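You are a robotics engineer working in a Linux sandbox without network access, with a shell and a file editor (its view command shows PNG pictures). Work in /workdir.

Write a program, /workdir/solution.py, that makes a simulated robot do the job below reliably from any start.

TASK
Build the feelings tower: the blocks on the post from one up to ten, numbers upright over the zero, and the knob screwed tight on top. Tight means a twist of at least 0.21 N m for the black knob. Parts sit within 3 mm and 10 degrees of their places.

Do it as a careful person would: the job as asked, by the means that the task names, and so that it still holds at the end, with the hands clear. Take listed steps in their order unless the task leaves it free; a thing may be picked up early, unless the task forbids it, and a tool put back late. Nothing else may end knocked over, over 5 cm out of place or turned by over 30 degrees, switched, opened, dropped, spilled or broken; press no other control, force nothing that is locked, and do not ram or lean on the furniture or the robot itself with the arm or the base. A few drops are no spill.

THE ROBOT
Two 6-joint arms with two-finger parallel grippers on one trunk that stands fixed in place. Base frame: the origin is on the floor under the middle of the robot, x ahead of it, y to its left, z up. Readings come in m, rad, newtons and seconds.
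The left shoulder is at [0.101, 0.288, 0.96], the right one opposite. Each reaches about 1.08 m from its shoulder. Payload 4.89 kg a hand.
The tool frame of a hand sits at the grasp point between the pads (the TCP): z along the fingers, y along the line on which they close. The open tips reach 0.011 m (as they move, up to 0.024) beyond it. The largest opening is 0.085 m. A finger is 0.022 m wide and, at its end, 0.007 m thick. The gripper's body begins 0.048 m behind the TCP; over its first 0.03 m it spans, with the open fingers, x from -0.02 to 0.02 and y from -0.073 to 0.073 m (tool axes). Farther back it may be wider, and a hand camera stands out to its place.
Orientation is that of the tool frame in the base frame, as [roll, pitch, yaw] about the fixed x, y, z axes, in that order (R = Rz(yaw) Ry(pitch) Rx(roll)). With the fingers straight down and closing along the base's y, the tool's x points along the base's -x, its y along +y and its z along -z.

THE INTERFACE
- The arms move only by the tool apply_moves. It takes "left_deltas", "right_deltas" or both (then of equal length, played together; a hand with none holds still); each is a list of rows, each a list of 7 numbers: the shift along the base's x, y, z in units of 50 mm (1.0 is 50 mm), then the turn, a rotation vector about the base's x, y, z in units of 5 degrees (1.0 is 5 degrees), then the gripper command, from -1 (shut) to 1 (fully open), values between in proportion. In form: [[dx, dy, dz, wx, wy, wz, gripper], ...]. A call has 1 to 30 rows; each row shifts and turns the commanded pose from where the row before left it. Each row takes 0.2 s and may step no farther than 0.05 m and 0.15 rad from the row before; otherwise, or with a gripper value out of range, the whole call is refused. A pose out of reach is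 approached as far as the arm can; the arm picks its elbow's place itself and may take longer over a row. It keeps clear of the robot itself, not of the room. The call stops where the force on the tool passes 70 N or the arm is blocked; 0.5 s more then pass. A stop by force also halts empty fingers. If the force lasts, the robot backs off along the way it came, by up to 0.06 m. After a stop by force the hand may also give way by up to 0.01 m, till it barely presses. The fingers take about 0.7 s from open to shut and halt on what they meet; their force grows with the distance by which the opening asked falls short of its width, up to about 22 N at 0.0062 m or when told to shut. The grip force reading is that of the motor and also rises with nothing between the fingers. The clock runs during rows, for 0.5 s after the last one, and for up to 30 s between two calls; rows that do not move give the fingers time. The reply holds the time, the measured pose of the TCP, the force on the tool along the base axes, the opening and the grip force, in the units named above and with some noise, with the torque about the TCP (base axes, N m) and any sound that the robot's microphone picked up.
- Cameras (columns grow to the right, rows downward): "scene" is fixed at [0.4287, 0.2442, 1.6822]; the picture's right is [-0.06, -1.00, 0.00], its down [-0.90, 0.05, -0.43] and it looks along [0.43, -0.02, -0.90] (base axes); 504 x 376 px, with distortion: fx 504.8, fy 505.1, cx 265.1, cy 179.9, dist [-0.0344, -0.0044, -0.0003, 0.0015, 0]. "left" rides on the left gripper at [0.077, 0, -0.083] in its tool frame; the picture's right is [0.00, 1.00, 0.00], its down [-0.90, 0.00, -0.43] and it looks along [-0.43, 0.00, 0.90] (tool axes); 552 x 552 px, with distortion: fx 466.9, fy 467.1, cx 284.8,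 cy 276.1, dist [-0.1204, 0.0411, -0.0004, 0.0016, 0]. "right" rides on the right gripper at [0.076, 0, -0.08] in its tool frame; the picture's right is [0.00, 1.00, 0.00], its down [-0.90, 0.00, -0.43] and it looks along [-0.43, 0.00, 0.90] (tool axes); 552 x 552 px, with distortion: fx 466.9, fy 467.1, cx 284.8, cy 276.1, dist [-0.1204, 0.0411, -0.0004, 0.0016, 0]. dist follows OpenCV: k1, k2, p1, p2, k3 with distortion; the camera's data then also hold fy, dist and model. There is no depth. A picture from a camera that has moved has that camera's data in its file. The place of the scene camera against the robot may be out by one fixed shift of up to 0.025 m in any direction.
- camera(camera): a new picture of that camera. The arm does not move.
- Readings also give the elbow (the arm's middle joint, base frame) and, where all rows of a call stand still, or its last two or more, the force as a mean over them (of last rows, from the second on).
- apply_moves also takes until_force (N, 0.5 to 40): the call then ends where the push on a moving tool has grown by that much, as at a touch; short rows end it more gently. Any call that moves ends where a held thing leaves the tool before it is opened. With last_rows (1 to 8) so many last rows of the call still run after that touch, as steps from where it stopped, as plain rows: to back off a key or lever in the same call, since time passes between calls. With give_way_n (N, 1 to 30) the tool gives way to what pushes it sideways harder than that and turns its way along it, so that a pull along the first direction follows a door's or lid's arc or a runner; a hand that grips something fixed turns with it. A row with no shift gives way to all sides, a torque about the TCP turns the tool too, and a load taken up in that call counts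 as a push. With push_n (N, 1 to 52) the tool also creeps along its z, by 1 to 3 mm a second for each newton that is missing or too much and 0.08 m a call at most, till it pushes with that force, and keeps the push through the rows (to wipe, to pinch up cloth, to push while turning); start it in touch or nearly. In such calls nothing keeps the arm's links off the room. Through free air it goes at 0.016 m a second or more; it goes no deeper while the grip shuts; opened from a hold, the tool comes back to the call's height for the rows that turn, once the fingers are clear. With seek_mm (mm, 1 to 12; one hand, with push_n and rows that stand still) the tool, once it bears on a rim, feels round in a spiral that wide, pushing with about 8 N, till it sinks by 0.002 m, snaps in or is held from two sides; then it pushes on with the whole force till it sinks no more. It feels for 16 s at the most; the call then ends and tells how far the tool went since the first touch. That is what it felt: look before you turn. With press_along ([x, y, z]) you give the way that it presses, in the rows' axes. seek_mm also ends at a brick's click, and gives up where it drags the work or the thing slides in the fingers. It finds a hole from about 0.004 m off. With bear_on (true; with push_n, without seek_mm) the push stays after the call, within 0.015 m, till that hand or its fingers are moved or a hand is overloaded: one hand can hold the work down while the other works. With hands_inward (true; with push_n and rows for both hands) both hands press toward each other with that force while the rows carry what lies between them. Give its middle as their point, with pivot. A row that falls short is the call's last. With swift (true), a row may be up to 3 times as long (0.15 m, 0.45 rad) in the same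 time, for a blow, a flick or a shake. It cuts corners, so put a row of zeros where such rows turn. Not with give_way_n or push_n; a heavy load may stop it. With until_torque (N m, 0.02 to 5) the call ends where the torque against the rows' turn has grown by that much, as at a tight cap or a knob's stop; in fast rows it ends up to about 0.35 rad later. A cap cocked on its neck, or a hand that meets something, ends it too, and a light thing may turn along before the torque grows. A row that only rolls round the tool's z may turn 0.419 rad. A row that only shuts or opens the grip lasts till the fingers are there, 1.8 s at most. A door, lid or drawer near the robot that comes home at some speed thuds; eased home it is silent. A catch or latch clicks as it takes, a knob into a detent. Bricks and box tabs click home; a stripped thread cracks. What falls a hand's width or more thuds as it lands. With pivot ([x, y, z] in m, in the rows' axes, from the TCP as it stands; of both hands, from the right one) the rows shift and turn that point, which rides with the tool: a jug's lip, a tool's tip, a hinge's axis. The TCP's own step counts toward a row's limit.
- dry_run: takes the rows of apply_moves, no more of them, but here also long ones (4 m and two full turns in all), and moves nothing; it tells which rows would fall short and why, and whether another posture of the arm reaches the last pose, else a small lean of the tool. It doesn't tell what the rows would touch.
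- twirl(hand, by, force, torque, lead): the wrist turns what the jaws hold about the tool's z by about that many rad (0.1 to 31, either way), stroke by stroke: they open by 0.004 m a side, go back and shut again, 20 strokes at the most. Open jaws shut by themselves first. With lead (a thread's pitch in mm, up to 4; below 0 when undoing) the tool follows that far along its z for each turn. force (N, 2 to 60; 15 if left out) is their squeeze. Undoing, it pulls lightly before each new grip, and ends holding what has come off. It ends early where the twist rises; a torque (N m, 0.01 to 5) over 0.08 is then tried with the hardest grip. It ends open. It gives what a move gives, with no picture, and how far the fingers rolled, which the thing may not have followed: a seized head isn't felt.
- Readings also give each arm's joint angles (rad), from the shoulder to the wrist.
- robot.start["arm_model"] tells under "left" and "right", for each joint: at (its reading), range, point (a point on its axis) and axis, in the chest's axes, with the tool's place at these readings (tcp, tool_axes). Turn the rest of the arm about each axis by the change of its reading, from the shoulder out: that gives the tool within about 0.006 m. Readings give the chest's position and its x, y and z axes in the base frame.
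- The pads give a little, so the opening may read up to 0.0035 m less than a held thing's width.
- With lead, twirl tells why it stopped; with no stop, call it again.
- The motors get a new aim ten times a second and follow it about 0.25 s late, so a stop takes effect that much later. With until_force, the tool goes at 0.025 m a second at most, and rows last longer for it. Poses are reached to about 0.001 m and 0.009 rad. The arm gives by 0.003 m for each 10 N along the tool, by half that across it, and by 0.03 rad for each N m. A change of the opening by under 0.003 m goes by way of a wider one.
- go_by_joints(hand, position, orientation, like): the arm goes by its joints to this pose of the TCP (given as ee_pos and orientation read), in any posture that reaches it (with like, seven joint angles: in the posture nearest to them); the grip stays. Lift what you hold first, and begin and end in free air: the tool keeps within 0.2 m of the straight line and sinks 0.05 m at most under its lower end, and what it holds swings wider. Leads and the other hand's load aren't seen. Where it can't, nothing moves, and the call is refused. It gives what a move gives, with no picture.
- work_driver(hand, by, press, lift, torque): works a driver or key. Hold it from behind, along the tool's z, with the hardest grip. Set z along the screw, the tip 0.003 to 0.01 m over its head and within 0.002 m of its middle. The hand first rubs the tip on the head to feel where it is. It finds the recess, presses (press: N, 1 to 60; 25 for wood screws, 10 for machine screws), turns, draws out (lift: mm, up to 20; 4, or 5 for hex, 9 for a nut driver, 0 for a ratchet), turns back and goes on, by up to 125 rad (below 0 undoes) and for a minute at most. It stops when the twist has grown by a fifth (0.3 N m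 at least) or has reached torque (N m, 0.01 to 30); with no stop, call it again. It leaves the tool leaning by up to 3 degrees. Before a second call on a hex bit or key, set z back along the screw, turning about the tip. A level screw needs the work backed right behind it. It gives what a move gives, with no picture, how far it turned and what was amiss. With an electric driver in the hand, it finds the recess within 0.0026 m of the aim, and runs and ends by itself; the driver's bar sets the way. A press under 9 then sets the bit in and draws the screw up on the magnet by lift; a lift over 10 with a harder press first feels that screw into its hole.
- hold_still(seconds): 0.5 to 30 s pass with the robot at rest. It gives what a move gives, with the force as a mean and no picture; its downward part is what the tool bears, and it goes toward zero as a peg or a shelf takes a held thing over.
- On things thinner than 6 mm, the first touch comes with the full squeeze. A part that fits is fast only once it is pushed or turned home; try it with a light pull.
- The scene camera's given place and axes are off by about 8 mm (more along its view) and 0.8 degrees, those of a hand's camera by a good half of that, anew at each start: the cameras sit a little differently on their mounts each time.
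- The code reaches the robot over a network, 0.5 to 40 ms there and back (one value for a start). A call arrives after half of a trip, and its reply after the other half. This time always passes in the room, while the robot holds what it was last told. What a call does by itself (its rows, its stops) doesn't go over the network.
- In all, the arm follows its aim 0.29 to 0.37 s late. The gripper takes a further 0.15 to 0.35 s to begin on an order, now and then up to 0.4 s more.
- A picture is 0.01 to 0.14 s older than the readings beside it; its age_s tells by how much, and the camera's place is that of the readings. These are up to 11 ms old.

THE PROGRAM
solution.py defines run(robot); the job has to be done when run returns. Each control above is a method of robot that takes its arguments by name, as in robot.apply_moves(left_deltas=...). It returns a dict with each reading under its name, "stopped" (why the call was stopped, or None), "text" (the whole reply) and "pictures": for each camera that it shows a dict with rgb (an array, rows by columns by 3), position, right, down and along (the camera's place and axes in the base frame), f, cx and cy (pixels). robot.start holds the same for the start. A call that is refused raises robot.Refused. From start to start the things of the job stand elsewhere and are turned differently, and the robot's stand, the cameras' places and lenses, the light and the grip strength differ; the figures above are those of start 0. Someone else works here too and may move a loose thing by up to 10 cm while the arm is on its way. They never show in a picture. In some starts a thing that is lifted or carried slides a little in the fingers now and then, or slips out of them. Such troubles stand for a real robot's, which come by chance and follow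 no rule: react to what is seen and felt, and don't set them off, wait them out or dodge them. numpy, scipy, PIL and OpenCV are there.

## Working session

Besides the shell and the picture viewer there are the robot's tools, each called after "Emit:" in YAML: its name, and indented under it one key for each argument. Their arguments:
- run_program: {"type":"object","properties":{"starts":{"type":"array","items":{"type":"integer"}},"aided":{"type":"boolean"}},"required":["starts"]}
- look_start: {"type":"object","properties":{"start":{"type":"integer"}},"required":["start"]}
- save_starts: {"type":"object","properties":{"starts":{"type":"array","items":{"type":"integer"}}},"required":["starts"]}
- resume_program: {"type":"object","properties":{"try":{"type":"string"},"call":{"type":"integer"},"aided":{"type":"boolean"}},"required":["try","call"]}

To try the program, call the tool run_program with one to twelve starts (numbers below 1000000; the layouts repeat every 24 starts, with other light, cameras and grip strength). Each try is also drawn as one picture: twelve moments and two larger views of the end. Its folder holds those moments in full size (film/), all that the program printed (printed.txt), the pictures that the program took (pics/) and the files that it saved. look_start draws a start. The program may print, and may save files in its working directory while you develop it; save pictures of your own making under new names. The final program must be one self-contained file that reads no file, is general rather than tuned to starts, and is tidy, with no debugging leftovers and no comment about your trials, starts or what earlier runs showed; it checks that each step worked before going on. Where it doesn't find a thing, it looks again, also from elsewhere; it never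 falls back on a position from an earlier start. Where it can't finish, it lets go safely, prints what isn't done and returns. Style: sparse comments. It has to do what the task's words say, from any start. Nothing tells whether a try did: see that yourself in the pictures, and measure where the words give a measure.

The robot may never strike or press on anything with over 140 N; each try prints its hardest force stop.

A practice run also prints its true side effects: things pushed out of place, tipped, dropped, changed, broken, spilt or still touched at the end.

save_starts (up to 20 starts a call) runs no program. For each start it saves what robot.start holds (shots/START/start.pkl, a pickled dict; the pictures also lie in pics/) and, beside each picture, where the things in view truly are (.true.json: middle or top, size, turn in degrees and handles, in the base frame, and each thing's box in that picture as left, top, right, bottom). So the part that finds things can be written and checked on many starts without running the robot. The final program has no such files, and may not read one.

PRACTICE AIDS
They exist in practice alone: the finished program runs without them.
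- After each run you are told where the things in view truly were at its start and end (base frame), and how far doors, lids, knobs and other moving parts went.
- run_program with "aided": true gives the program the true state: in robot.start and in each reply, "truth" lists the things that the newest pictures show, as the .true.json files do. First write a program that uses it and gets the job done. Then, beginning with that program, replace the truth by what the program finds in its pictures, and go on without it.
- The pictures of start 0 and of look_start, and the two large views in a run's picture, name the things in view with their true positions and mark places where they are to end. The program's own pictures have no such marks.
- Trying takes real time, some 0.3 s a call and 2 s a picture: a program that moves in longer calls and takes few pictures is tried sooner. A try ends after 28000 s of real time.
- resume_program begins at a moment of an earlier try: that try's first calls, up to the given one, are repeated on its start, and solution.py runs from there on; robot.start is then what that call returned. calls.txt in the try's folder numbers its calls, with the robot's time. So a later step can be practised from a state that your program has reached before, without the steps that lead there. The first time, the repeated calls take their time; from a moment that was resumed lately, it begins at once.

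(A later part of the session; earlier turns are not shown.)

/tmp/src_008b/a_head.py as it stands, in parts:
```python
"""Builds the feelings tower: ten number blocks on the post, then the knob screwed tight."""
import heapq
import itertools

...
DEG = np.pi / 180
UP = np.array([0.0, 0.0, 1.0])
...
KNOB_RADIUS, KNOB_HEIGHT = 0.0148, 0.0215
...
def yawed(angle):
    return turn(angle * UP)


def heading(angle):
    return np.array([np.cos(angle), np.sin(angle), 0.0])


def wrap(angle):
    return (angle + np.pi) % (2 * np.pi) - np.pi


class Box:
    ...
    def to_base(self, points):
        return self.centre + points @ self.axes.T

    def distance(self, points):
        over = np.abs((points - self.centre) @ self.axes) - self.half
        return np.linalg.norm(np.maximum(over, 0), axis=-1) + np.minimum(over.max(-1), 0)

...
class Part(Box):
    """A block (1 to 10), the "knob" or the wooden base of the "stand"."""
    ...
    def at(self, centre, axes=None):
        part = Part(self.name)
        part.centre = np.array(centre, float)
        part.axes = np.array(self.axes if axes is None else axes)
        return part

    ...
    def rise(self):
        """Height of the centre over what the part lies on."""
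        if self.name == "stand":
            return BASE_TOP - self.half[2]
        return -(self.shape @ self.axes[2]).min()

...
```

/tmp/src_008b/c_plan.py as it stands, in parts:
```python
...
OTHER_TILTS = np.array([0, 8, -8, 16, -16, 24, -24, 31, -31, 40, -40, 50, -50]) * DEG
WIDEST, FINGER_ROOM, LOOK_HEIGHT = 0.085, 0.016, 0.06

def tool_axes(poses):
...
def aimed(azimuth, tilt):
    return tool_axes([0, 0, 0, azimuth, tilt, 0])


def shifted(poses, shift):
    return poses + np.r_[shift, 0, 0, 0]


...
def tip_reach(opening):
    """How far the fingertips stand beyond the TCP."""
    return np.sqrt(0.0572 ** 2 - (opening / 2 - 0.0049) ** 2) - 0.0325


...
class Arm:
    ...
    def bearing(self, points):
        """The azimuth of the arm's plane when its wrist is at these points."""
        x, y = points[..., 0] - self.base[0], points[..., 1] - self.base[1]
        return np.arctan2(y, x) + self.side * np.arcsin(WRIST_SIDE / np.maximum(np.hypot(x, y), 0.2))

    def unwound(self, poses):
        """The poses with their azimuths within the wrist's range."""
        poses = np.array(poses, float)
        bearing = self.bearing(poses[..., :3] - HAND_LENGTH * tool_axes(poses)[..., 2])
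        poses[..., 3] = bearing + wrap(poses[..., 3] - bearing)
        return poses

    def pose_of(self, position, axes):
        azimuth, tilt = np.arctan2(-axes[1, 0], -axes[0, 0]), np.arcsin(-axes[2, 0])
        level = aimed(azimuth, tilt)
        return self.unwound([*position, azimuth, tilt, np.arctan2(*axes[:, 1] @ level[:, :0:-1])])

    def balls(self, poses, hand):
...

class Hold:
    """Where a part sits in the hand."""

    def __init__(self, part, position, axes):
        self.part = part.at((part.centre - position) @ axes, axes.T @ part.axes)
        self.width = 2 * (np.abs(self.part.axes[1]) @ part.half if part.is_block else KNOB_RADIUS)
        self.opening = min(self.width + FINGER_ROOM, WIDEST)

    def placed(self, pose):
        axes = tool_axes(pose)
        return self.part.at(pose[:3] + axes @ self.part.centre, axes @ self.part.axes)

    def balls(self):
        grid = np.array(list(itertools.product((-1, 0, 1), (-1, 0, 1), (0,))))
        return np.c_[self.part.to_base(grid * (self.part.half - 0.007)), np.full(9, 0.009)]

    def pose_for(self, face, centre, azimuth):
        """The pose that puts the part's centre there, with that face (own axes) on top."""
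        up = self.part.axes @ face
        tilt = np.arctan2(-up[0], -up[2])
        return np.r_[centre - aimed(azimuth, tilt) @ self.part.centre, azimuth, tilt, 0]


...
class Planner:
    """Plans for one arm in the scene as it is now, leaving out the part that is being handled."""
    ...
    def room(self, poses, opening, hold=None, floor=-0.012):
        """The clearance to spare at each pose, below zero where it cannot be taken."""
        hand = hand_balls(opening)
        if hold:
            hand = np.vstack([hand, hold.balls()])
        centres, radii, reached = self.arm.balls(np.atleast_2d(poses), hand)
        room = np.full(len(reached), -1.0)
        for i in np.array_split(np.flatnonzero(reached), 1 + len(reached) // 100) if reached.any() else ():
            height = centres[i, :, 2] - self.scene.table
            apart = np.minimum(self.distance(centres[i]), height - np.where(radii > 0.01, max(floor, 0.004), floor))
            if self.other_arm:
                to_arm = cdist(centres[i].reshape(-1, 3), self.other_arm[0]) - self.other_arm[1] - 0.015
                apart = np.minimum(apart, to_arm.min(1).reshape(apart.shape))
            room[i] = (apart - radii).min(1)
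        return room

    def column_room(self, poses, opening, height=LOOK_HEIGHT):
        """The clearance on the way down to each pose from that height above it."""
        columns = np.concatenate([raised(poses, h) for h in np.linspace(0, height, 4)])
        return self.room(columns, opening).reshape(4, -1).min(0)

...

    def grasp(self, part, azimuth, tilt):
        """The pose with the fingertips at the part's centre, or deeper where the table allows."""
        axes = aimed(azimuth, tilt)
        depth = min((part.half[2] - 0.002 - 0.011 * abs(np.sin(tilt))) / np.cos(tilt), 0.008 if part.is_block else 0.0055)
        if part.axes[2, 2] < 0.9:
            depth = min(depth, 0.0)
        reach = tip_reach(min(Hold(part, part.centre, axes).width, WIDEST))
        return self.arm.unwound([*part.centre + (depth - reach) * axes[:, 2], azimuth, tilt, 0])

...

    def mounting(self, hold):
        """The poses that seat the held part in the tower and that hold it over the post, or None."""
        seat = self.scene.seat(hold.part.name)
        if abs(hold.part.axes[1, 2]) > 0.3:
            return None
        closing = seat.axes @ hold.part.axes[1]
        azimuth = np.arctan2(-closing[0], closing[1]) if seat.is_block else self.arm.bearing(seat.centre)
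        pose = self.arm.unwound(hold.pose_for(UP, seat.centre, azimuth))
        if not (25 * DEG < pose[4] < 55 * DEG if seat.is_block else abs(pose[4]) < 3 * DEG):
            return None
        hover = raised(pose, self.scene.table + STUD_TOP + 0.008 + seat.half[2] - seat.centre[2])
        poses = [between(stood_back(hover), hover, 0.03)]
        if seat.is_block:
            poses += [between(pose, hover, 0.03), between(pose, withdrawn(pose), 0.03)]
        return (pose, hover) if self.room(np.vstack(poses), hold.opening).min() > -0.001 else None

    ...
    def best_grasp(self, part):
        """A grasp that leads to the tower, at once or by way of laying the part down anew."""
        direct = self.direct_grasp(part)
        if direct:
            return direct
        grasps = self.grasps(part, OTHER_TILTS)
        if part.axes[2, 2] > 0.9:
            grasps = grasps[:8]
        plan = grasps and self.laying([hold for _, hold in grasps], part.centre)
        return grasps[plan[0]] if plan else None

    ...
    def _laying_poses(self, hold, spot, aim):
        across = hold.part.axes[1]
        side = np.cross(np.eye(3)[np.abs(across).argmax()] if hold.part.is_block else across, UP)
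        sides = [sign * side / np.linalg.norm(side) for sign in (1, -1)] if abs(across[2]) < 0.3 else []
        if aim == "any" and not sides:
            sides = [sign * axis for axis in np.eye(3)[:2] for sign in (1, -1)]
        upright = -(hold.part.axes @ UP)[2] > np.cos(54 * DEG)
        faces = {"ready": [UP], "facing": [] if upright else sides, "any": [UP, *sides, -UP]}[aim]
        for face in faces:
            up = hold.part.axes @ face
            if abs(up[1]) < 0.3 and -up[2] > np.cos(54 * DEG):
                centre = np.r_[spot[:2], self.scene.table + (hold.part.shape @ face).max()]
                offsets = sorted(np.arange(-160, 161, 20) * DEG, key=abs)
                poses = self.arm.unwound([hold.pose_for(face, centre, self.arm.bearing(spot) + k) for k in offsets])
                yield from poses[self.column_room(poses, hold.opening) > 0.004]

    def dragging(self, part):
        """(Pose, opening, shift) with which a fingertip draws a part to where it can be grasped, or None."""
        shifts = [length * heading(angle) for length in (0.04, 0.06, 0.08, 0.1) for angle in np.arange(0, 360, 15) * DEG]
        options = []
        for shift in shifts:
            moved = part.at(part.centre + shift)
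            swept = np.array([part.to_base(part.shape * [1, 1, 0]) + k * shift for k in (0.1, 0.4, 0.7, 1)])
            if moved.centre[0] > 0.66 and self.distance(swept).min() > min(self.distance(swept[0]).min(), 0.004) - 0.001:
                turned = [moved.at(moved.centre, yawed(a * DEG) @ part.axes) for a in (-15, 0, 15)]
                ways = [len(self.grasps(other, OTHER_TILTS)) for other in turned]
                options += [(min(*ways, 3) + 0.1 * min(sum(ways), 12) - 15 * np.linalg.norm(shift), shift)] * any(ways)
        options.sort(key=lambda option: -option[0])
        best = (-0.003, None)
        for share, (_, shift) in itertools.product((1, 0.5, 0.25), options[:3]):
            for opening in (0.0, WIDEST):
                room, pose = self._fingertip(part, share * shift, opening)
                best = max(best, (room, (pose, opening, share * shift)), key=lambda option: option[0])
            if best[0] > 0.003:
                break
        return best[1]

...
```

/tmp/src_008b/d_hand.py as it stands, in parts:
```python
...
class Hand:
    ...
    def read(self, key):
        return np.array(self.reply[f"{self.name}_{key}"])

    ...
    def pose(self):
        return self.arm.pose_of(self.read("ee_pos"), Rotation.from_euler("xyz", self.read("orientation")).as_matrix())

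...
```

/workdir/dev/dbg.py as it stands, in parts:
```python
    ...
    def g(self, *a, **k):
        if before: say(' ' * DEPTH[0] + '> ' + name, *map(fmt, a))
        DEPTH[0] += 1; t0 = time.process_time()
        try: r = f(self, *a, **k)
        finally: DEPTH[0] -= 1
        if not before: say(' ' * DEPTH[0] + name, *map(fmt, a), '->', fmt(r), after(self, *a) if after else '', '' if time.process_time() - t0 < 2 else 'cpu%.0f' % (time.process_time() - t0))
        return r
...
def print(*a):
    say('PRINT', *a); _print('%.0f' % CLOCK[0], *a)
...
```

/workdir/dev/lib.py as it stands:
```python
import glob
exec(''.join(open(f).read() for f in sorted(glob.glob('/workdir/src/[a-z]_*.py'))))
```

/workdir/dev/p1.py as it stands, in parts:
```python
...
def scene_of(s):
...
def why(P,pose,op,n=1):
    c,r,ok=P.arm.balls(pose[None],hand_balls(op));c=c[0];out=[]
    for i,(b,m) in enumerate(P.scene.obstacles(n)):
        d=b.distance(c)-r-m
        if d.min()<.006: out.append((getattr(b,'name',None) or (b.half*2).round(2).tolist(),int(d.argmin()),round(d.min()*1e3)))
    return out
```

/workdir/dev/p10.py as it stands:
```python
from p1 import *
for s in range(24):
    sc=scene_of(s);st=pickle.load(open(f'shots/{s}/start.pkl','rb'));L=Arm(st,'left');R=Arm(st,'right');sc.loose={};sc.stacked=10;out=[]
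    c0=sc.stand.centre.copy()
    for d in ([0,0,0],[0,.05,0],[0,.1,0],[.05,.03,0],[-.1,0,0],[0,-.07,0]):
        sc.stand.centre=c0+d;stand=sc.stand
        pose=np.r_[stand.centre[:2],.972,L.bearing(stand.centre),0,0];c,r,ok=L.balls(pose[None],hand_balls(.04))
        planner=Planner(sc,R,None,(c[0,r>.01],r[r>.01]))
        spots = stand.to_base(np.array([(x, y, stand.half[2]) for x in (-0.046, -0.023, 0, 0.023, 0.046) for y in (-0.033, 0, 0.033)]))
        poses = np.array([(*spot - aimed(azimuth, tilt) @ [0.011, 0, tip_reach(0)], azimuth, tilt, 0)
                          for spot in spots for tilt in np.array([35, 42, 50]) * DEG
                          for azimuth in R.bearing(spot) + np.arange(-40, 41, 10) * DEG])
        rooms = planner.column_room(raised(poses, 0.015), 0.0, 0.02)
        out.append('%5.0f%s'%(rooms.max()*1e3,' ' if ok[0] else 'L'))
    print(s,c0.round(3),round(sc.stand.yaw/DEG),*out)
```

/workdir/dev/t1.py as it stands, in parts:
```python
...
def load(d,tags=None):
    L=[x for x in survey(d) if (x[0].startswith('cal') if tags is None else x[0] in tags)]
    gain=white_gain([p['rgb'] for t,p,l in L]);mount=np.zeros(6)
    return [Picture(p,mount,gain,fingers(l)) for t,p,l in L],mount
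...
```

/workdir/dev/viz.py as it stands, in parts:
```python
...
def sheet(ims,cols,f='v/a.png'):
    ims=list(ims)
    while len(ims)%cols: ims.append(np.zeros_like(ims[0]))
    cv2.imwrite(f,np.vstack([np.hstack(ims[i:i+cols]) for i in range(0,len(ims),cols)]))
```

```bash
cd /workdir; python - <<'EOF'
import re
def sub(path, old, new):
    s=open(path).read(); assert s.count(old)==1,(path,old,s.count(old)); open(path,'w').write(s.replace(old,new))
def cut(path, a, b, new):
    s=open(path).read(); i=s.index(a); j=s.index(b,i) if b else len(s); open(path,'w').write(s[:i]+new+s[j:])
A,C='src/a_head.py','src/c_plan.py'
sub(A,'import heapq\n','import copy\nimport heapq\n')
sub(A,'        part = Part(self.name)\n','        part = copy.copy(self)\n')
sub(A,'def wrap(angle):','def unit(vector):\n    return vector / np.linalg.norm(vector)\n\n\ndef wrap(angle):')
sub(C,'''        for i in np.array_split(np.flatnonzero(reached), 1 + len(reached) // 100) if reached.any() else ():
''','''        for first in range(0, reached.sum(), 60):
            i = np.flatnonzero(reached)[first:first + 60]
''')
sub(C,'''WIDEST, FINGER_ROOM''','''AWKWARD_TILTS = np.r_[OTHER_TILTS, np.array([45, -56, -61]) * DEG]
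WIDEST, FINGER_ROOM''')
cut(C,'class Hold:','    def placed(','''class Hold:
    """Where a part sits in the hand once the pads have squared it up."""

    def __init__(self, part, position, axes):
        self.part = part.at((part.centre - position) @ axes, axes.T @ part.axes)
        self.width, square = 2 * KNOB_RADIUS, 1.0
        if part.is_block:
            index = np.abs(self.part.axes[1]).argmax()
            across = self.part.axes[:, index] * np.sign(self.part.axes[1, index])
            self.part.axes = Rotation.align_vectors([[0, 1, 0]], [across])[0].as_matrix() @ self.part.axes
            self.width, square = 2 * part.half[index], min(across[1], 1.0)
        self.span = (self.width + 0.022 * np.sqrt(1 - square ** 2)) / square
        self.opening = min(self.span + FINGER_ROOM, WIDEST)

''')
cut(C,'    def grasp(self','    def mounting(','''    def closing_lines(self, part):
        """The lines along which the fingers can close squarely on the part."""
        if part.is_block:
            lines = [axis for axis in part.axes.T if abs(axis[2]) < 0.65]
        elif abs(part.axes[2, 2]) > 0.9:
            lines = [heading(self.arm.bearing(part.centre) + angle) for angle in np.arange(0, 180, 15) * DEG]
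        else:
            lines = [unit(np.cross(UP, part.axes[:, 2]))]
        return [sign * line for line in lines for sign in (1, -1)]

    def grasp_poses(self, part, line, tilts, slides):
        """Poses that close along the line, the fingertips at the part's centre or deeper where there is room."""
        level = unit(np.cross(line, UP))
        down = np.cross(line, level)
        along = np.cos(tilts)[:, None] * down + np.sin(tilts)[:, None] * level
        axes = np.stack([np.cross(line, along), np.broadcast_to(line, along.shape), along], -1)
        hold = Hold(part, part.centre, axes[0])
        spare = part.rise() - 0.002 - np.abs(axes[:, 2, :2]) @ [0.011, hold.opening / 2 + 0.007]
        deepest = 0.0 if part.axes[2, 2] < 0.9 else 0.008 if part.is_block else 0.0055
        depth = np.minimum(spare / -along[:, 2], deepest) - tip_reach(min(hold.width, WIDEST))
        poses = self.arm.pose_of(part.centre + depth[:, None] * along, axes)
        return np.concatenate([shifted(poses, slide * level) for slide in slides]), hold

    def grasps(self, part, tilts, skews=(0.0,), slides=(0.0,)):
        """Free grasps of a lying part as (pose, hold), the easiest first."""
        found = []
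        for line, skew in itertools.product(self.closing_lines(part), skews):
            poses, hold = self.grasp_poses(part, yawed(skew) @ line, np.array(tilts), slides)
            if hold.span < WIDEST - 0.008:
                rooms = self.column_room(poses, hold.opening)
                ease = (np.abs(poses[:, 3] - self.arm.bearing(part.centre)) + 3 * np.abs(poses[:, 4] - tilts[0])
                        + 5 * abs(skew) + 100 * np.abs(slides).repeat(len(tilts)))
                found += zip((rooms.clip(max=0.012) - 0.002 * ease)[rooms > 0], poses[rooms > 0])
        found.sort(key=lambda grasp: -grasp[0])
        return [(pose, Hold(part, pose[:3], tool_axes(pose))) for _, pose in found[:40]]

''')
sub(C,'''        azimuth, tilt = np.arctan2(-axes[1, 0], -axes[0, 0]), np.arcsin(-axes[2, 0])
        level = aimed(azimuth, tilt)
        return self.unwound([*position, azimuth, tilt, np.arctan2(*axes[:, 1] @ level[:, :0:-1])])
''','''        angles = [np.arctan2(-axes[..., 1, 0], -axes[..., 0, 0]), np.arcsin(-axes[..., 2, 0]),
                  np.arctan2(-axes[..., 2, 1], -axes[..., 2, 2])]
        return self.unwound(np.concatenate([position, np.stack(angles, -1)], -1))
''')
sub(C,'''        grasps = self.grasps(part, OTHER_TILTS)
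        if part.axes[2, 2] > 0.9:
''','''        grasps = self.grasps(part, OTHER_TILTS)
        if not grasps and part.is_block:
            grasps = self.grasps(part, AWKWARD_TILTS, np.arange(-21, 22, 7) * DEG, (0.0, -0.008, 0.008))
        if part.axes[2, 2] > 0.9:
''')
sub(C,'''        upright = -(hold.part.axes @ UP)[2] > np.cos(54 * DEG)
''','''        upright = -hold.part.axes[2, 2] > np.cos(54 * DEG)
''')
sub(C,'''            if abs(up[1]) < 0.3 and -up[2] > np.cos(54 * DEG):
''','''            if abs(up[1]) < 0.3 and -up[2] > np.cos(64 * DEG):
''')
cut(C,'    def dragging(',None,'''    def shifts(self, part):
        """Straight moves that take a cornered part to where it can be grasped, the best first."""
        options = []
        for length, angle in itertools.product((0.04, 0.06, 0.08, 0.1), np.arange(0, 360, 15) * DEG):
            shift = length * heading(angle)
            moved = part.at(part.centre + shift)
            swept = np.array([part.to_base(part.shape) + k * shift for k in (0.1, 0.4, 0.7, 1)])
            gaps = self.distance(swept)
            if moved.centre[0] > 0.66 and gaps.min() > min(gaps[0].min(), 0.004) - 0.001:
                turned = [moved.at(moved.centre, yawed(a * DEG) @ part.axes) for a in (-15, 0, 15)]
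                ways = [len(self.grasps(other, OTHER_TILTS)) for other in turned]
                options += [(min(*ways, 3) + 0.1 * min(sum(ways), 12) - 15 * length, shift)] * any(ways)
        return [shift for _, shift in sorted(options, key=lambda option: -option[0])]

    def stroke(self, part, shift, on_top):
        """(Room, start, end) of the roomiest stroke with which the shut fingers shift the part.

        They push it from behind, or draw it by its top."""
        way = unit(shift)
        corners = np.array([(x, y, tip_reach(0)) for x in (-0.009, 0.009) for y in (-0.004, 0.004)])
        behind = part.centre - ((part.shape @ part.axes.T @ way).max() + 0.016) * way
        middle = part.centre + (part.rise() - 0.002) * UP if on_top else behind + (0.007 - part.rise()) * UP
        limits = np.array([160 * DEG, 62 * DEG, (10 if on_top else 50) * DEG, 0.009, 0.009])
        with_part = self if on_top else Planner(self.scene, self.arm, None, self.other_arm)
        stroke = shift if on_top else shift + 0.008 * way
        tries = self.random.uniform(-1, 1, (2500, 5))
        for spread in (0.2, 0.15, 0.1, 0.07, 0.05, 0.03, 0):
            values = tries * limits
            poses = np.c_[middle + values[:, 3:] @ [way, np.cross(UP, way)], values[:, :3]]
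            poses[:, 3] += self.arm.bearing(part.centre)
            tips = corners @ tool_axes(poses).transpose(0, 2, 1)
            poses[:, :3] -= tips[np.arange(len(tips)), tips[..., 2].argmin(1)]
            room = with_part.room(poses, 0.0)
            order = np.argsort(-room)[:200]
            for move in (0.025 * UP, stroke / 2, stroke, stroke + 0.025 * UP):
                room[order] = np.minimum(room[order], self.room(shifted(poses[order], move), 0.0))
            value = room.clip(max=0.008) - 0.0006 * np.abs(tries[:, 1:]).sum(1)
            order = order[np.argsort(-value[order])[:20]]
            near = tries[order].repeat(12, 0) + self.random.normal(0, spread, (240, 5)) * [0.4, 1, 1, 3, 3]
            tries = np.vstack([tries[order], near.clip(-1, 1)])
        return room[order[0]], poses[order[0]], shifted(poses[order[0]], stroke)
''')
EOF
cat > dev/t9.py <<'EOF'
import sys;sys.path.insert(0,'dev')
from p1 import *
st=pickle.load(open('shots/0/start.pkl','rb'));arm=Arm(st,'left')
rng=np.random.default_rng(0)
for _ in range(5):
    p=np.r_[.8,.2,.9,rng.uniform(-1,1,3)*[2.5,1,.9]];print((arm.pose_of(p[:3],tool_axes(p))-p).round(9))
for s in (2,4,7,8,10,15,17,18):
    sc=scene_of(s);st=pickle.load(open(f'shots/{s}/start.pkl','rb'));arm=Arm(st,'left');R=Arm(st,'right')
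    for n in range(1,11):
        P=Planner(sc,arm,n);part=sc.loose[n]
        if not P.grasps(part,OTHER_TILTS):
            t0=time.time();g=P.best_grasp(part)
            print(s,n,part.centre.round(3),round(part.yaw/DEG),'grasp',g and ((g[0][3:]/DEG).round(),g[1].part.centre.round(3),round(g[1].opening,3),P.column_room(g[0][None],g[1].opening).round(4)),'t%.1f'%(time.time()-t0),flush=True)
            if not g or s==15:
                t0=time.time();sh=P.shifts(part);print('  shifts',[(x[:2]*100).round().tolist() for x in sh[:5]],'t%.1f'%(time.time()-t0))
                for shift in (sh[0],unit(sh[0])*.03,sh[1],sh[2]):
                  for name,a in (('L',arm),('R',R)):
                    for top in (0,1):
                        t0=time.time();r,p,e=Planner(sc,a,n).stroke(part,shift,top);print('    ',(shift[:2]*100).round(),name,top,round(r*1e3,1),(p[3:]/DEG).round(),'t%.1f'%(time.time()-t0),flush=True)
        del sc.loose[n];sc.stacked=n
EOF
OMP_NUM_THREADS=1 python dev/t9.py; python -c "import scipy;print(scipy.__version__)"
```

```text
[ 0.  0.  0. -0.  0.  0.]
[0. 0. 0. 0. 0. 0.]
[ 0.  0.  0. -0.  0.  0.]
[0. 0. 0. 0. 0. 0.]
[ 0.  0.  0. -0.  0.  0.]
2 1 [0.93  0.068 0.739] 65 grasp (array([-4., 40.,  0.]), array([-0.   ,  0.   ,  0.023]), np.float64(0.067), array([0.0077])) t0.8
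4 1 [ 0.941 -0.02   0.739] 15 grasp None t0.4
  shifts [[-2.0, 8.0], [-5.0, 9.0]] t1.1
1.16.1Traceback (most recent call last):
  File "/workdir/dev/t9.py", line 16, in <module>
    for shift in (sh[0],unit(sh[0])*.03,sh[1],sh[2]):
                                              ~~^^^
IndexError: list index out of range
```

```bash
cd /workdir; sed -i 's/for s in range(24)/for s in range(13,24)/' dev/p10.py; OMP_NUM_THREADS=1 python dev/p10.py
```

```text
13 [0.85  0.287 0.747] -67    14     14  -1000     13     14     14 
14 [0.788 0.214 0.747] -75    14     14     14     14     14     14 
15 [0.875 0.225 0.747] 18    14     14     14     14     14     14 
16 [0.81  0.302 0.747] -90    13     14     13     13     14     14 
17 [0.796 0.204 0.747] -90    14     14     14     14     14     14 
18 [0.811 0.224 0.747] 156    14     14     13     14     14     13 
19 [0.871 0.221 0.747] -3    13     14     13     13     14     14 
20 [0.805 0.16  0.747] -90    14     14     14     14     14     14 
21 [0.897 0.192 0.747] -172    14     14     13     14L    13     14L
22 [0.809 0.235 0.747] -101    14     13     14     14     14     14 
23 [0.797 0.307 0.747] -175    14     13     13     13     13     14 
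```

```bash
cd /workdir; sed -i 's/for shift in (sh\[0\],unit(sh\[0\])\*.03,sh\[1\],sh\[2\])/for shift in (sh[0],unit(sh[0])*.03,*sh[1:2])/' dev/t9.py; OMP_NUM_THREADS=1 python dev/t9.py | tail -n +6
```

```text
2 1 [0.93  0.068 0.739] 65 grasp (array([-4., 40.,  0.]), array([-0.   ,  0.   ,  0.023]), np.float64(0.067), array([0.0077])) t0.8
4 1 [ 0.941 -0.02   0.739] 15 grasp None t0.5
  shifts [[-2.0, 8.0], [-5.0, 9.0]] t1.1
     [-2.  8.] L 0 -27.9 [-70.  60.  16.] t1.5
     [-2.  8.] L 1 -19.3 [ 82. -23.   7.] t1.4
     [-2.  8.] R 0 -11.1 [-137.  -27.   23.] t1.3
     [-2.  8.] R 1 -17.1 [-108.  -27.   -1.] t1.2
     [-1.  3.] L 0 -23.3 [-68.  37.   6.] t1.3
     [-1.  3.] L 1 -9.3 [-78.  28.   4.] t1.4
     [-1.  3.] R 0 -1.3 [  4.   2. -32.] t1.3
     [-1.  3.] R 1 -12.8 [-126.  -18.   -0.] t1.3
     [-5.  9.] L 0 -23.5 [18. 37. 49.] t1.4
     [-5.  9.] L 1 -17.6 [138. -60.   4.] t1.5
     [-5.  9.] R 0 -20.6 [138.  -9.  13.] t1.3
     [-5.  9.] R 1 -18.3 [-105.  -15.   -7.] t1.3
7 1 [0.928 0.073 0.739] 99 grasp (array([-12.,  40.,   0.]), array([-0.006, -0.   ,  0.028]), np.float64(0.067), array([0.0105])) t0.6
8 1 [0.917 0.073 0.739] 101 grasp (array([-10.,  40.,   0.]), array([ 0.   , -0.   ,  0.023]), np.float64(0.067), array([0.0067])) t0.6
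10 1 [0.948 0.059 0.739] -133 grasp (array([-64.,  45.,   0.]), array([ 0.   , -0.   ,  0.024]), np.float64(0.067), array([0.0131])) t0.5
15 1 [0.97  0.002 0.739] -138 grasp (array([-62.,  40.,   0.]), array([ 0.   , -0.   ,  0.023]), np.float64(0.063), array([0.0006])) t0.4
  shifts [[-1.0, 4.0], [0.0, 4.0], [1.0, 4.0], [-3.0, 2.0]] t1.0
     [-1.  4.] L 0 -3.4 [-0. 39. 34.] t1.5
     [-1.  4.] L 1 7.0 [132. -55.   3.] t1.4
     [-1.  4.] R 0 1.6 [-122.  -23.   -9.] t1.2
     [-1.  4.] R 1 2.5 [-122.  -30.   -1.] t1.2
     [-1.  3.] L 0 -4.0 [-169.  -31.  -42.] t1.3
     [-1.  3.] L 1 8.5 [127. -54.   6.] t1.3
     [-1.  3.] R 0 2.5 [-113.  -26.   -6.] t1.1
     [-1.  3.] R 1 3.0 [-102.  -45.   -1.] t1.1
     [0. 4.] L 0 -4.9 [-165.  -31.  -48.] t1.3
     [0. 4.] L 1 7.1 [128. -53.   8.] t1.4
     [0. 4.] R 0 2.1 [-110.  -26.   -8.] t1.3
     [0. 4.] R 1 4.3 [-104.  -46.   -4.] t1.2
17 6 [0.927 0.108 0.739] 43 grasp (array([-47.,   0.,   0.]), array([-0.008, -0.   ,  0.013]), np.float64(0.071), array([0.0093])) t0.7
18 1 [0.929 0.019 0.739] 154 grasp None t0.3
  shifts [[0.0, 4.0], [2.0, 3.0], [1.0, 4.0], [2.0, 6.0], [3.0, 3.0]] t2.3
     [0. 4.] L 0 -9.5 [-137.   -2.  -47.] t1.4
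     [0. 4.] L 1 8.4 [143. -53.   2.] t1.4
     [0. 4.] R 0 -11.6 [-138.  -25.   20.] t1.2
     [0. 4.] R 1 5.0 [142. -53.   9.] t1.2
     [0. 3.] L 0 -8.8 [-141.   -5.  -50.] t1.4
     [0. 3.] L 1 8.3 [143. -53.   2.] t1.5
     [0. 3.] R 0 -10.6 [-141.  -23.   22.] t1.3
     [0. 3.] R 1 7.8 [-34.  54.  -2.] t1.2
     [2. 3.] L 0 -8.7 [113. -55.  21.] t1.5
     [2. 3.] L 1 8.4 [143. -54.   4.] t1.4
     [2. 3.] R 0 -9.7 [-120.   -1.  -50.] t1.4
     [2. 3.] R 1 -4.9 [-25.  53.  -4.] t1.2
```

```bash
cd /workdir; cat > dev/t10.py <<'EOF'
from p1 import *
s=4;sc=scene_of(s);st=pickle.load(open(f'shots/{s}/start.pkl','rb'));arm=Arm(st,'left');R=Arm(st,'right');part=sc.loose[1];c0=part.centre.copy()
print('sheet foot',sc.sheet.to_base(np.array([[-.1,-.23,-.14],[-.1,.23,-.14]])).round(3))
for dy in (0,.015,.03,.045,.06):
  part.centre=c0+[-.1*dy,dy,0];P=Planner(sc,arm,1);g=P.best_grasp(part);print('dy',dy,g and (g[0][3:]/DEG).round())
  if g: break
  for ang in (90,105):
    for name,a in (('L',arm),('R',R)):
      for top in (0,1):
        Q=Planner(sc,a,1);r,p,e=Q.stroke(part,.025*heading(ang*DEG),top);print('   ',ang,name,top,round(r*1e3,1),(p[3:]/DEG).round(),why(Q,p,0),why(Q,e,0),flush=True)
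EOF
OMP_NUM_THREADS=1 python dev/t10.py; ls runs/008_start28/pics | head -30
```

```text
sheet foot [[0.968 0.007 0.731]
 [0.972 0.467 0.731]]
dy 0 None
    90 L 0 -15.8 [-133.   29.  -29.] [([0.01, 0.01, 0.19], 46, -16), ([0.2, 0.46, 0.34], 12, -9), ([0.07, 0.07, 0.12], 27, -12)] [([0.01, 0.01, 0.19], 42, -15), ([0.2, 0.46, 0.34], 12, -9), ([0.07, 0.07, 0.12], 27, -3)]
    90 L 1 -7.9 [-70.  28.   7.] [([0.01, 0.01, 0.19], 46, -5), ([0.07, 0.07, 0.12], 22, -8)] [([0.01, 0.01, 0.19], 36, -7)]
    90 R 0 0.6 [  1.   2. -31.] [([0.09, 0.92, 0.16], 25, 1)] [([0.07, 0.07, 0.12], 11, 1), ([0.09, 0.92, 0.16], 25, 1)]
    90 R 1 -7.6 [ 46.  21. -10.] [([0.07, 0.07, 0.12], 9, -7), ([0.09, 0.92, 0.16], 25, -6)] [([0.2, 0.46, 0.34], 14, 6), ([0.07, 0.07, 0.12], 29, -8), ([0.09, 0.92, 0.16], 25, -6)]
    105 L 0 -20.0 [-119.   32.  -21.] [([0.01, 0.01, 0.19], 46, -14), ([0.2, 0.46, 0.34], 11, 0), ([0.07, 0.07, 0.12], 24, -5)] [([0.01, 0.01, 0.19], 42, -20), ([0.07, 0.07, 0.12], 27, -1)]
    105 L 1 -9.8 [ 92. -30.  -1.] [([0.01, 0.01, 0.19], 46, -5), ([0.07, 0.07, 0.12], 8, -10)] [([0.01, 0.01, 0.19], 43, -9), ([0.07, 0.07, 0.12], 7, 5)]
    105 R 0 0.7 [-144.  -18.   15.] [([0.09, 0.92, 0.16], 13, 2)] [([0.07, 0.07, 0.12], 30, 1), ([0.09, 0.92, 0.16], 30, 1)]
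    105 R 1 -10.6 [95. 41.  4.] [([0.07, 0.07, 0.12], 9, 5), ([0.09, 0.92, 0.16], 10, -10)] [([0.07, 0.07, 0.12], 9, -11), ([0.09, 0.92, 0.16], 10, -2)]
dy 0.015 None
    90 L 0 -15.7 [ 8. -3. 33.] [([0.01, 0.01, 0.19], 46, -16), ([0.07, 0.07, 0.12], 25, -16)] [([0.01, 0.01, 0.19], 36, -14)]
    90 L 1 -0.7 [-81.  25.   4.] [([0.01, 0.01, 0.19], 46, 1), ([0.07, 0.07, 0.12], 22, 1)] [([0.01, 0.01, 0.19], 36, -1)]
    90 R 0 -3.8 [-142.  -20.   18.] [([0.07, 0.07, 0.12], 23, -3), ([0.09, 0.92, 0.16], 13, -3)] [([0.07, 0.07, 0.12], 30, -4), ([0.09, 0.92, 0.16], 13, -3)]
    90 R 1 -9.7 [-91. -45.  -2.] [([0.07, 0.07, 0.12], 23, -9), ([0.09, 0.92, 0.16], 24, -10)] [([0.2, 0.46, 0.34], 7, 5), ([0.07, 0.07, 0.12], 23, -10), ([0.09, 0.92, 0.16], 31, 2)]
    105 L 0 -15.8 [-143.  -11.  -50.] [([0.01, 0.01, 0.19], 44, -16), ([0.07, 0.07, 0.12], 13, -15)] [([0.01, 0.01, 0.19], 35, -16)]
    105 L 1 -2.6 [-112.   23.  -10.] [([0.01, 0.01, 0.19], 46, -3), ([0.07, 0.07, 0.12], 30, 6)] [([0.01, 0.01, 0.19], 43, -2)]
    105 R 0 -3.7 [-142.  -20.   19.] [([0.07, 0.07, 0.12], 23, 6), ([0.09, 0.92, 0.16], 13, -3)] [([0.07, 0.07, 0.12], 30, -3), ([0.09, 0.92, 0.16], 13, -4)]
    105 R 1 -9.4 [-38.  55.  -2.] [(8, 25, -9), ([0.07, 0.07, 0.12], 22, -9)] [(8, 25, -5), ([0.01, 0.01, 0.19], 35, 1), ('stand', 12, -2)]
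dy 0.03 None
    90 L 0 -14.1 [-136.   -7.  -49.] [([0.01, 0.01, 0.19], 45, -10), ([0.07, 0.07, 0.12], 13, -14)] [([0.01, 0.01, 0.19], 35, -14)]
    90 L 1 3.5 [141. -56.   7.] [(4, 36, 5), ([0.07, 0.07, 0.12], 9, 3)] [(4, 36, 5), ([0.01, 0.01, 0.19], 38, 4)]
    90 R 0 -7.7 [-142.  -21.   22.] [([0.07, 0.07, 0.12], 23, -6), ([0.09, 0.92, 0.16], 13, -8)] [([0.2, 0.46, 0.34], 11, 5), ([0.07, 0.07, 0.12], 30, -7), ([0.09, 0.92, 0.16], 13, -8)]
    90 R 1 2.4 [139. -56.   8.] [([0.07, 0.07, 0.12], 9, 2)] []
    105 L 0 -12.1 [-141.  -15.  -50.] [([0.01, 0.01, 0.19], 45, -12), ([0.07, 0.07, 0.12], 10, -12)] [([0.01, 0.01, 0.19], 35, -9)]
    105 L 1 3.1 [140. -55.   7.] [([0.07, 0.07, 0.12], 9, 3)] [([0.01, 0.01, 0.19], 38, 4)]
    105 R 0 -6.4 [-142.  -23.   18.] [([0.09, 0.92, 0.16], 13, -5)] [([0.2, 0.46, 0.34], 11, -1), ([0.07, 0.07, 0.12], 27, -6), ([0.09, 0.92, 0.16], 13, -6)]
    105 R 1 4.4 [140. -59.   6.] [([0.07, 0.07, 0.12], 8, 4)] []
dy 0.045 None
    90 L 0 -9.9 [-141.  -19.  -50.] [([0.01, 0.01, 0.19], 45, 2), ([0.07, 0.07, 0.12], 9, -10)] [(6, 23, 6), ([0.01, 0.01, 0.19], 35, -8)]
    90 L 1 6.4 [144. -54.   6.] [] []
    90 R 0 -8.2 [-137.  -24.   16.] [([0.07, 0.07, 0.12], 23, -8), ([0.09, 0.92, 0.16], 13, -8)] [([0.2, 0.46, 0.34], 11, 6), ([0.07, 0.07, 0.12], 27, -8), ([0.09, 0.92, 0.16], 13, -1)]
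    90 R 1 8.1 [151. -56.   2.] [] []
    105 L 0 -8.6 [-140.  -17.  -50.] [([0.01, 0.01, 0.19], 45, -8), ([0.2, 0.46, 0.34], 15, 5), ([0.07, 0.07, 0.12], 9, -9)] [([0.01, 0.01, 0.19], 35, -8)]
    105 L 1 8.6 [144. -54.   7.] [] []
    105 R 0 -10.6 [102. -46.  35.] [([0.07, 0.07, 0.12], 8, -11)] [([0.01, 0.01, 0.19], 35, 5), ([0.07, 0.07, 0.12], 11, 5)]
    105 R 1 8.8 [152. -56.   0.] [] []
dy 0.06 None
    90 L 0 -4.1 [-104.   29.  -50.] [(4, 36, -1), (6, 25, 3), (8, 23, 5), ('stand', 45, -2), ([0.07, 0.07, 0.12], 27, -2)] [(4, 36, -2), (7, 45, 3), ([0.01, 0.01, 0.19], 35, -4)]
    90 L 1 8.7 [144. -50.   8.] [] []
    90 R 0 -3.9 [-105.   27.  -50.] [(8, 23, 5), ([0.07, 0.07, 0.12], 27, -4)] [(8, 23, 5), ([0.01, 0.01, 0.19], 38, 2)]
    90 R 1 10.3 [156. -56.   1.] [] []
    105 L 0 -4.6 [106. -43.  31.] [([0.01, 0.01, 0.19], 45, -3), ([0.07, 0.07, 0.12], 8, -5)] [([0.01, 0.01, 0.19], 35, -4)]
    105 L 1 8.4 [-118.   14.   -8.] [] []
    105 R 0 -5.1 [107. -43.  33.] [([0.07, 0.07, 0.12], 11, -5)] [([0.01, 0.01, 0.19], 35, 6), ([0.07, 0.07, 0.12], 37, 4)]
    105 R 1 9.6 [156. -52.   0.] [] []
000_left.json
000_left.png
000_right.json
000_right.png
000_scene.json
000_scene.png
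003_left.json
003_left.png
006_left.json
006_left.png
008_left.json
008_left.png
011_left.json
011_left.png
013_left.json
013_left.png
016_left.json
016_left.png
026_left.json
026_left.png
029_left.json
029_left.png
039_left.json
039_left.png
042_left.json
042_left.png
051_left.json
051_left.png
053_left.json
053_left.png
```

Emit:
look_start:
  start: 28

```text
time_s: 0.0
left_ee_pos: [0.608, 0.4481, 1.0769]
left_orientation: [-3.142, 0.0, 3.141]
left_force: [0.8, -1.1, 0.9]
left_moment: [-0.02, 0.0, 0.0]
left_grip_width: 0.0855
left_grasp_force: 0.0
left_joint angles: [-0.298, 0.106, 0.0, 1.627, 1.733, 1.571, -0.298]
left_elbow: [0.1042, 0.4278, 1.3842]
right_ee_pos: [0.5485, -0.1152, 0.9941]
right_orientation: [-3.141, 0.0, 3.14]
right_force: [-1.7, 0.1, -0.7]
right_moment: [0.01, -0.02, 0.01]
right_grip_width: 0.0853
right_grasp_force: 0.1
right_joint angles: [0.323, 0.222, 0.0, 1.71, 1.932, 1.571, 0.325]
right_elbow: [0.1455, -0.3812, 1.3723]
chest position: [0.0, -0.0002, 0.9601]
chest axes: [[1.0, -0.0004, 0.0], [0.0004, 1.0, 0.0], [0.0, 0.0, 1.0]]
pictures: runs/009_start28/pics/000_scene.png, runs/009_start28/pics/000_right.png, runs/009_start28/pics/000_left.png
```

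```bash
cd /workdir; python - <<'EOF'
import cv2
a=cv2.imread('runs/008_start28/pics/000_scene.png');b=cv2.imread('runs/008_start28/pics/008_left.png');c=cv2.imread('runs/008_start28/pics/006_left.png')
a=cv2.resize(a[60:260,280:504],None,fx=2.76,fy=2.76,interpolation=cv2.INTER_CUBIC)
cv2.imwrite('v/l4.png',cv2.hconcat([a[:552],b,c]))
EOF
```

```text
(no output)
```

View /workdir/v/l4.png

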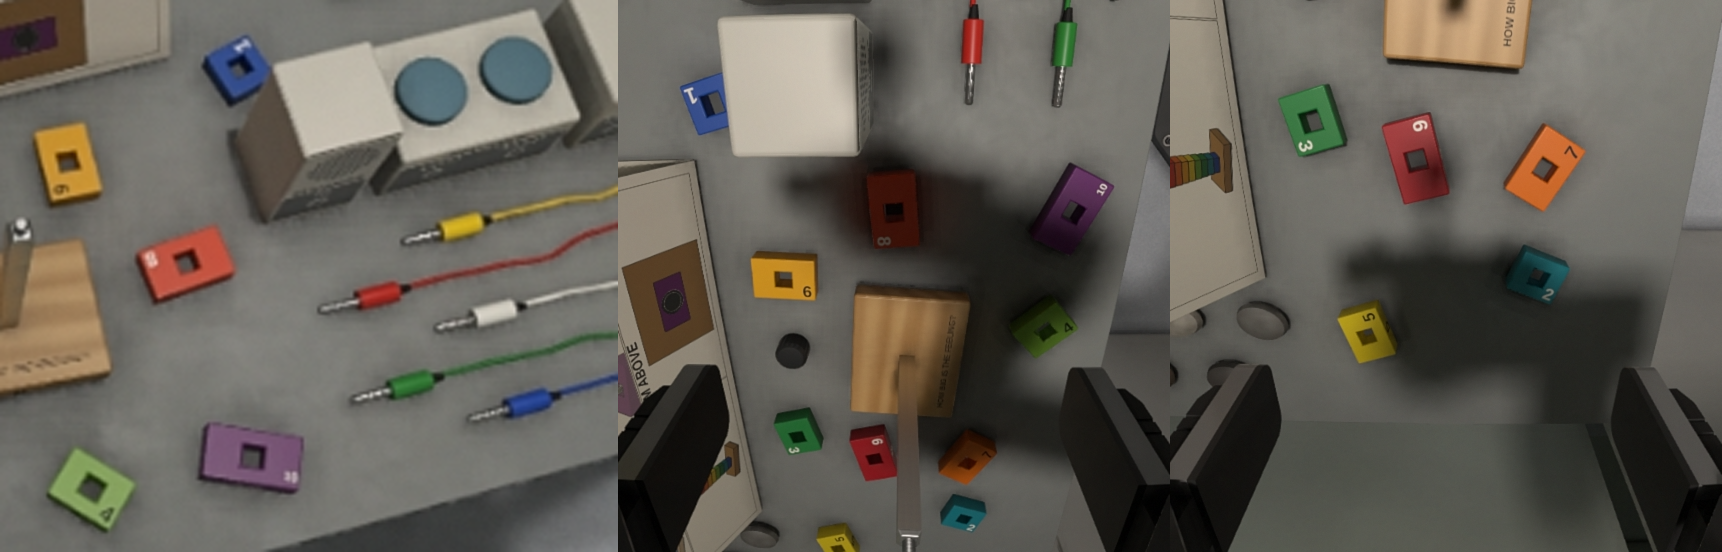

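```bash
cd /workdir; grep -h "feel.* 3 -> \|twirl" runs/008_start{37,45,28}/trace.txt | tail -22 | cut -c1-170; python - <<'EOF'
import pickle
L=pickle.load(open('runs/008_start37/log.pkl','rb'))
for n,k,o in L:
    if n=='twirl': print(k,{x:o[x] for x in o if not x.startswith(('right_','chest','text','left_j','left_elbow'))})
EOF
```

```text
 416.9  feel (849.8 286.3 966.8|0.0 0.0 0.0) 3 -> True (849.2 286.6 974.5|0.2 0.2 -0.0) F [-1.8, -0.7, -0.3] 
 471.0  twirl 12.57 ->  (849.7 286.5 972.5|0.3 0.3 0.1) rolled 12.566 
 547.2  twirl 15.71 ->  (850.0 286.5 969.7|0.4 0.4 0.1) rolled 15.708 
 598.1  twirl 15.71 -> the twist at the wrist rose to the torque asked for (850.2 286.9 968.9|28.5 1.0 0.8) rolled 9.704 
 476.6  feel (896.9 192.3 965.9|-6.4 0.2 0.0) 3 -> True (896.7 192.1 973.9|-6.4 0.3 -0.1) F [0.5, -0.5, -0.4] 
 530.6  twirl 12.57 ->  (897.6 192.2 972.1|-5.9 0.9 0.3) rolled 12.566 
 607.7  twirl 15.71 ->  (897.6 192.0 968.8|-5.5 1.6 1.0) rolled 15.708 
 659.6  twirl 15.71 -> the twist at the wrist rose to the torque asked for (897.5 193.1 965.7|26.8 1.4 1.5) rolled 9.704 
  60.1   feel (927.4 2.5 760.9|-133.4 -3.8 -50.0) 3 -> True (927.4 3.1 788.0|-134.0 -3.9 -51.0) F [-0.5, 0.8, -0.1] 
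  99.0   feel (928.3 1.8 760.7|-133.6 -2.8 -50.0) 3 -> True (927.6 2.8 788.9|-133.7 -2.2 -50.0) F [1.8, 3.8, -1.6] 
 141.0   feel (935.3 -0.6 761.7|38.7 -52.6 39.8) 3 -> True (935.1 -0.5 768.8|39.0 -52.9 39.4) F [-0.2, 0.0, 0.6] 
 165.2   feel (889.8 12.1 761.0|92.8 -60.5 -17.0) 3 -> True (889.9 10.2 768.3|92.2 -61.0 -16.4) F [-0.1, -1.0, 2.0] 
 182.1   feel (884.2 28.1 764.1|99.8 -59.2 -24.5) 3 -> True (882.5 28.4 772.3|99.3 -59.1 -23.9) F [-0.7, 0.7, 2.7] 
 209.8   feel (917.6 39.7 762.2|-119.1 -6.1 -46.4) 3 -> True (918.1 41.0 768.6|-119.2 -5.6 -46.3) F [0.2, -0.7, 1.5] 
 239.9   feel (921.0 37.8 765.8|137.2 -43.1 6.8) 3 -> True (921.0 38.7 772.1|137.3 -43.6 6.7) F [0.0, -0.3, 1.0] 
 260.9   feel (867.5 68.2 766.8|143.0 -36.4 8.1) 3 -> False (867.0 66.0 768.1|142.7 -36.6 8.2) F [0.3, -0.5, 1.3] 
 714.2  feel (790.6 201.4 969.6|-6.5 0.0 0.0) 3 -> True (791.0 202.0 976.3|-6.3 0.2 -0.2) F [-1.0, 0.2, 0.7] 
 768.3  twirl 12.57 ->  (792.1 201.0 974.8|-6.0 0.0 -0.7) rolled 12.566 
 847.2  twirl 15.71 ->  (792.6 201.6 972.7|-5.6 0.3 -0.8) rolled 15.708 
 899.2  twirl 15.71 -> the twist at the wrist rose to the torque asked for (790.9 200.7 970.1|19.1 0.9 -0.5) rolled 9.669 
{'hand': 'left', 'by': 12.566370614359172, 'force': 15, 'torque': 0.34, 'lead': 1.25} {'stopped': None, 'time_s': 471.0, 'left_ee_pos': [0.8497, 0.2865, 0.9725], 'left_orientation': [-3.14, 0.005, -3.136], 'left_force': [-1.1, -0.6, 0.6], 'left_mean force': [0.1, -0.11, 0.1], 'left_moment': [0.06, 0.01, 0.0], 'left_grip_width': 0.0441, 'left_grasp_force': 0.2, 'fingers rolled': 12.566, 'strokes': 6, 'pictures': {}}
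{'hand': 'left', 'by': 15.707963267948966, 'force': 15, 'torque': 0.34, 'lead': 1.25} {'stopped': None, 'time_s': 547.2, 'left_ee_pos': [0.85, 0.2865, 0.9697], 'left_orientation': [-3.14, 0.007, -3.135], 'left_force': [-0.3, -0.6, -0.5], 'left_mean force': [0.36, 0.07, -0.45], 'left_moment': [-0.01, 0.02, 0.04], 'left_grip_width': 0.0435, 'left_grasp_force': 0.0, 'fingers rolled': 15.708, 'strokes': 7, 'pictures': {}}
{'hand': 'left', 'by': 15.707963267948966, 'force': 15, 'torque': 0.34, 'lead': 1.25} {'stopped': 'the twist at the wrist rose to the torque asked for', 'time_s': 598.1, 'left_ee_pos': [0.8502, 0.2869, 0.9689], 'left_orientation': [-3.127, 0.017, -2.644], 'left_force': [-0.3, -0.2, 1.0], 'left_mean force': [-0.41, -0.03, 0.28], 'left_moment': [0.02, 0.01, 0.01], 'left_grip_width': 0.0435, 'left_grasp_force': 0.2, 'fingers rolled': 9.704, 'strokes': 6, 'pictures': {}}
```

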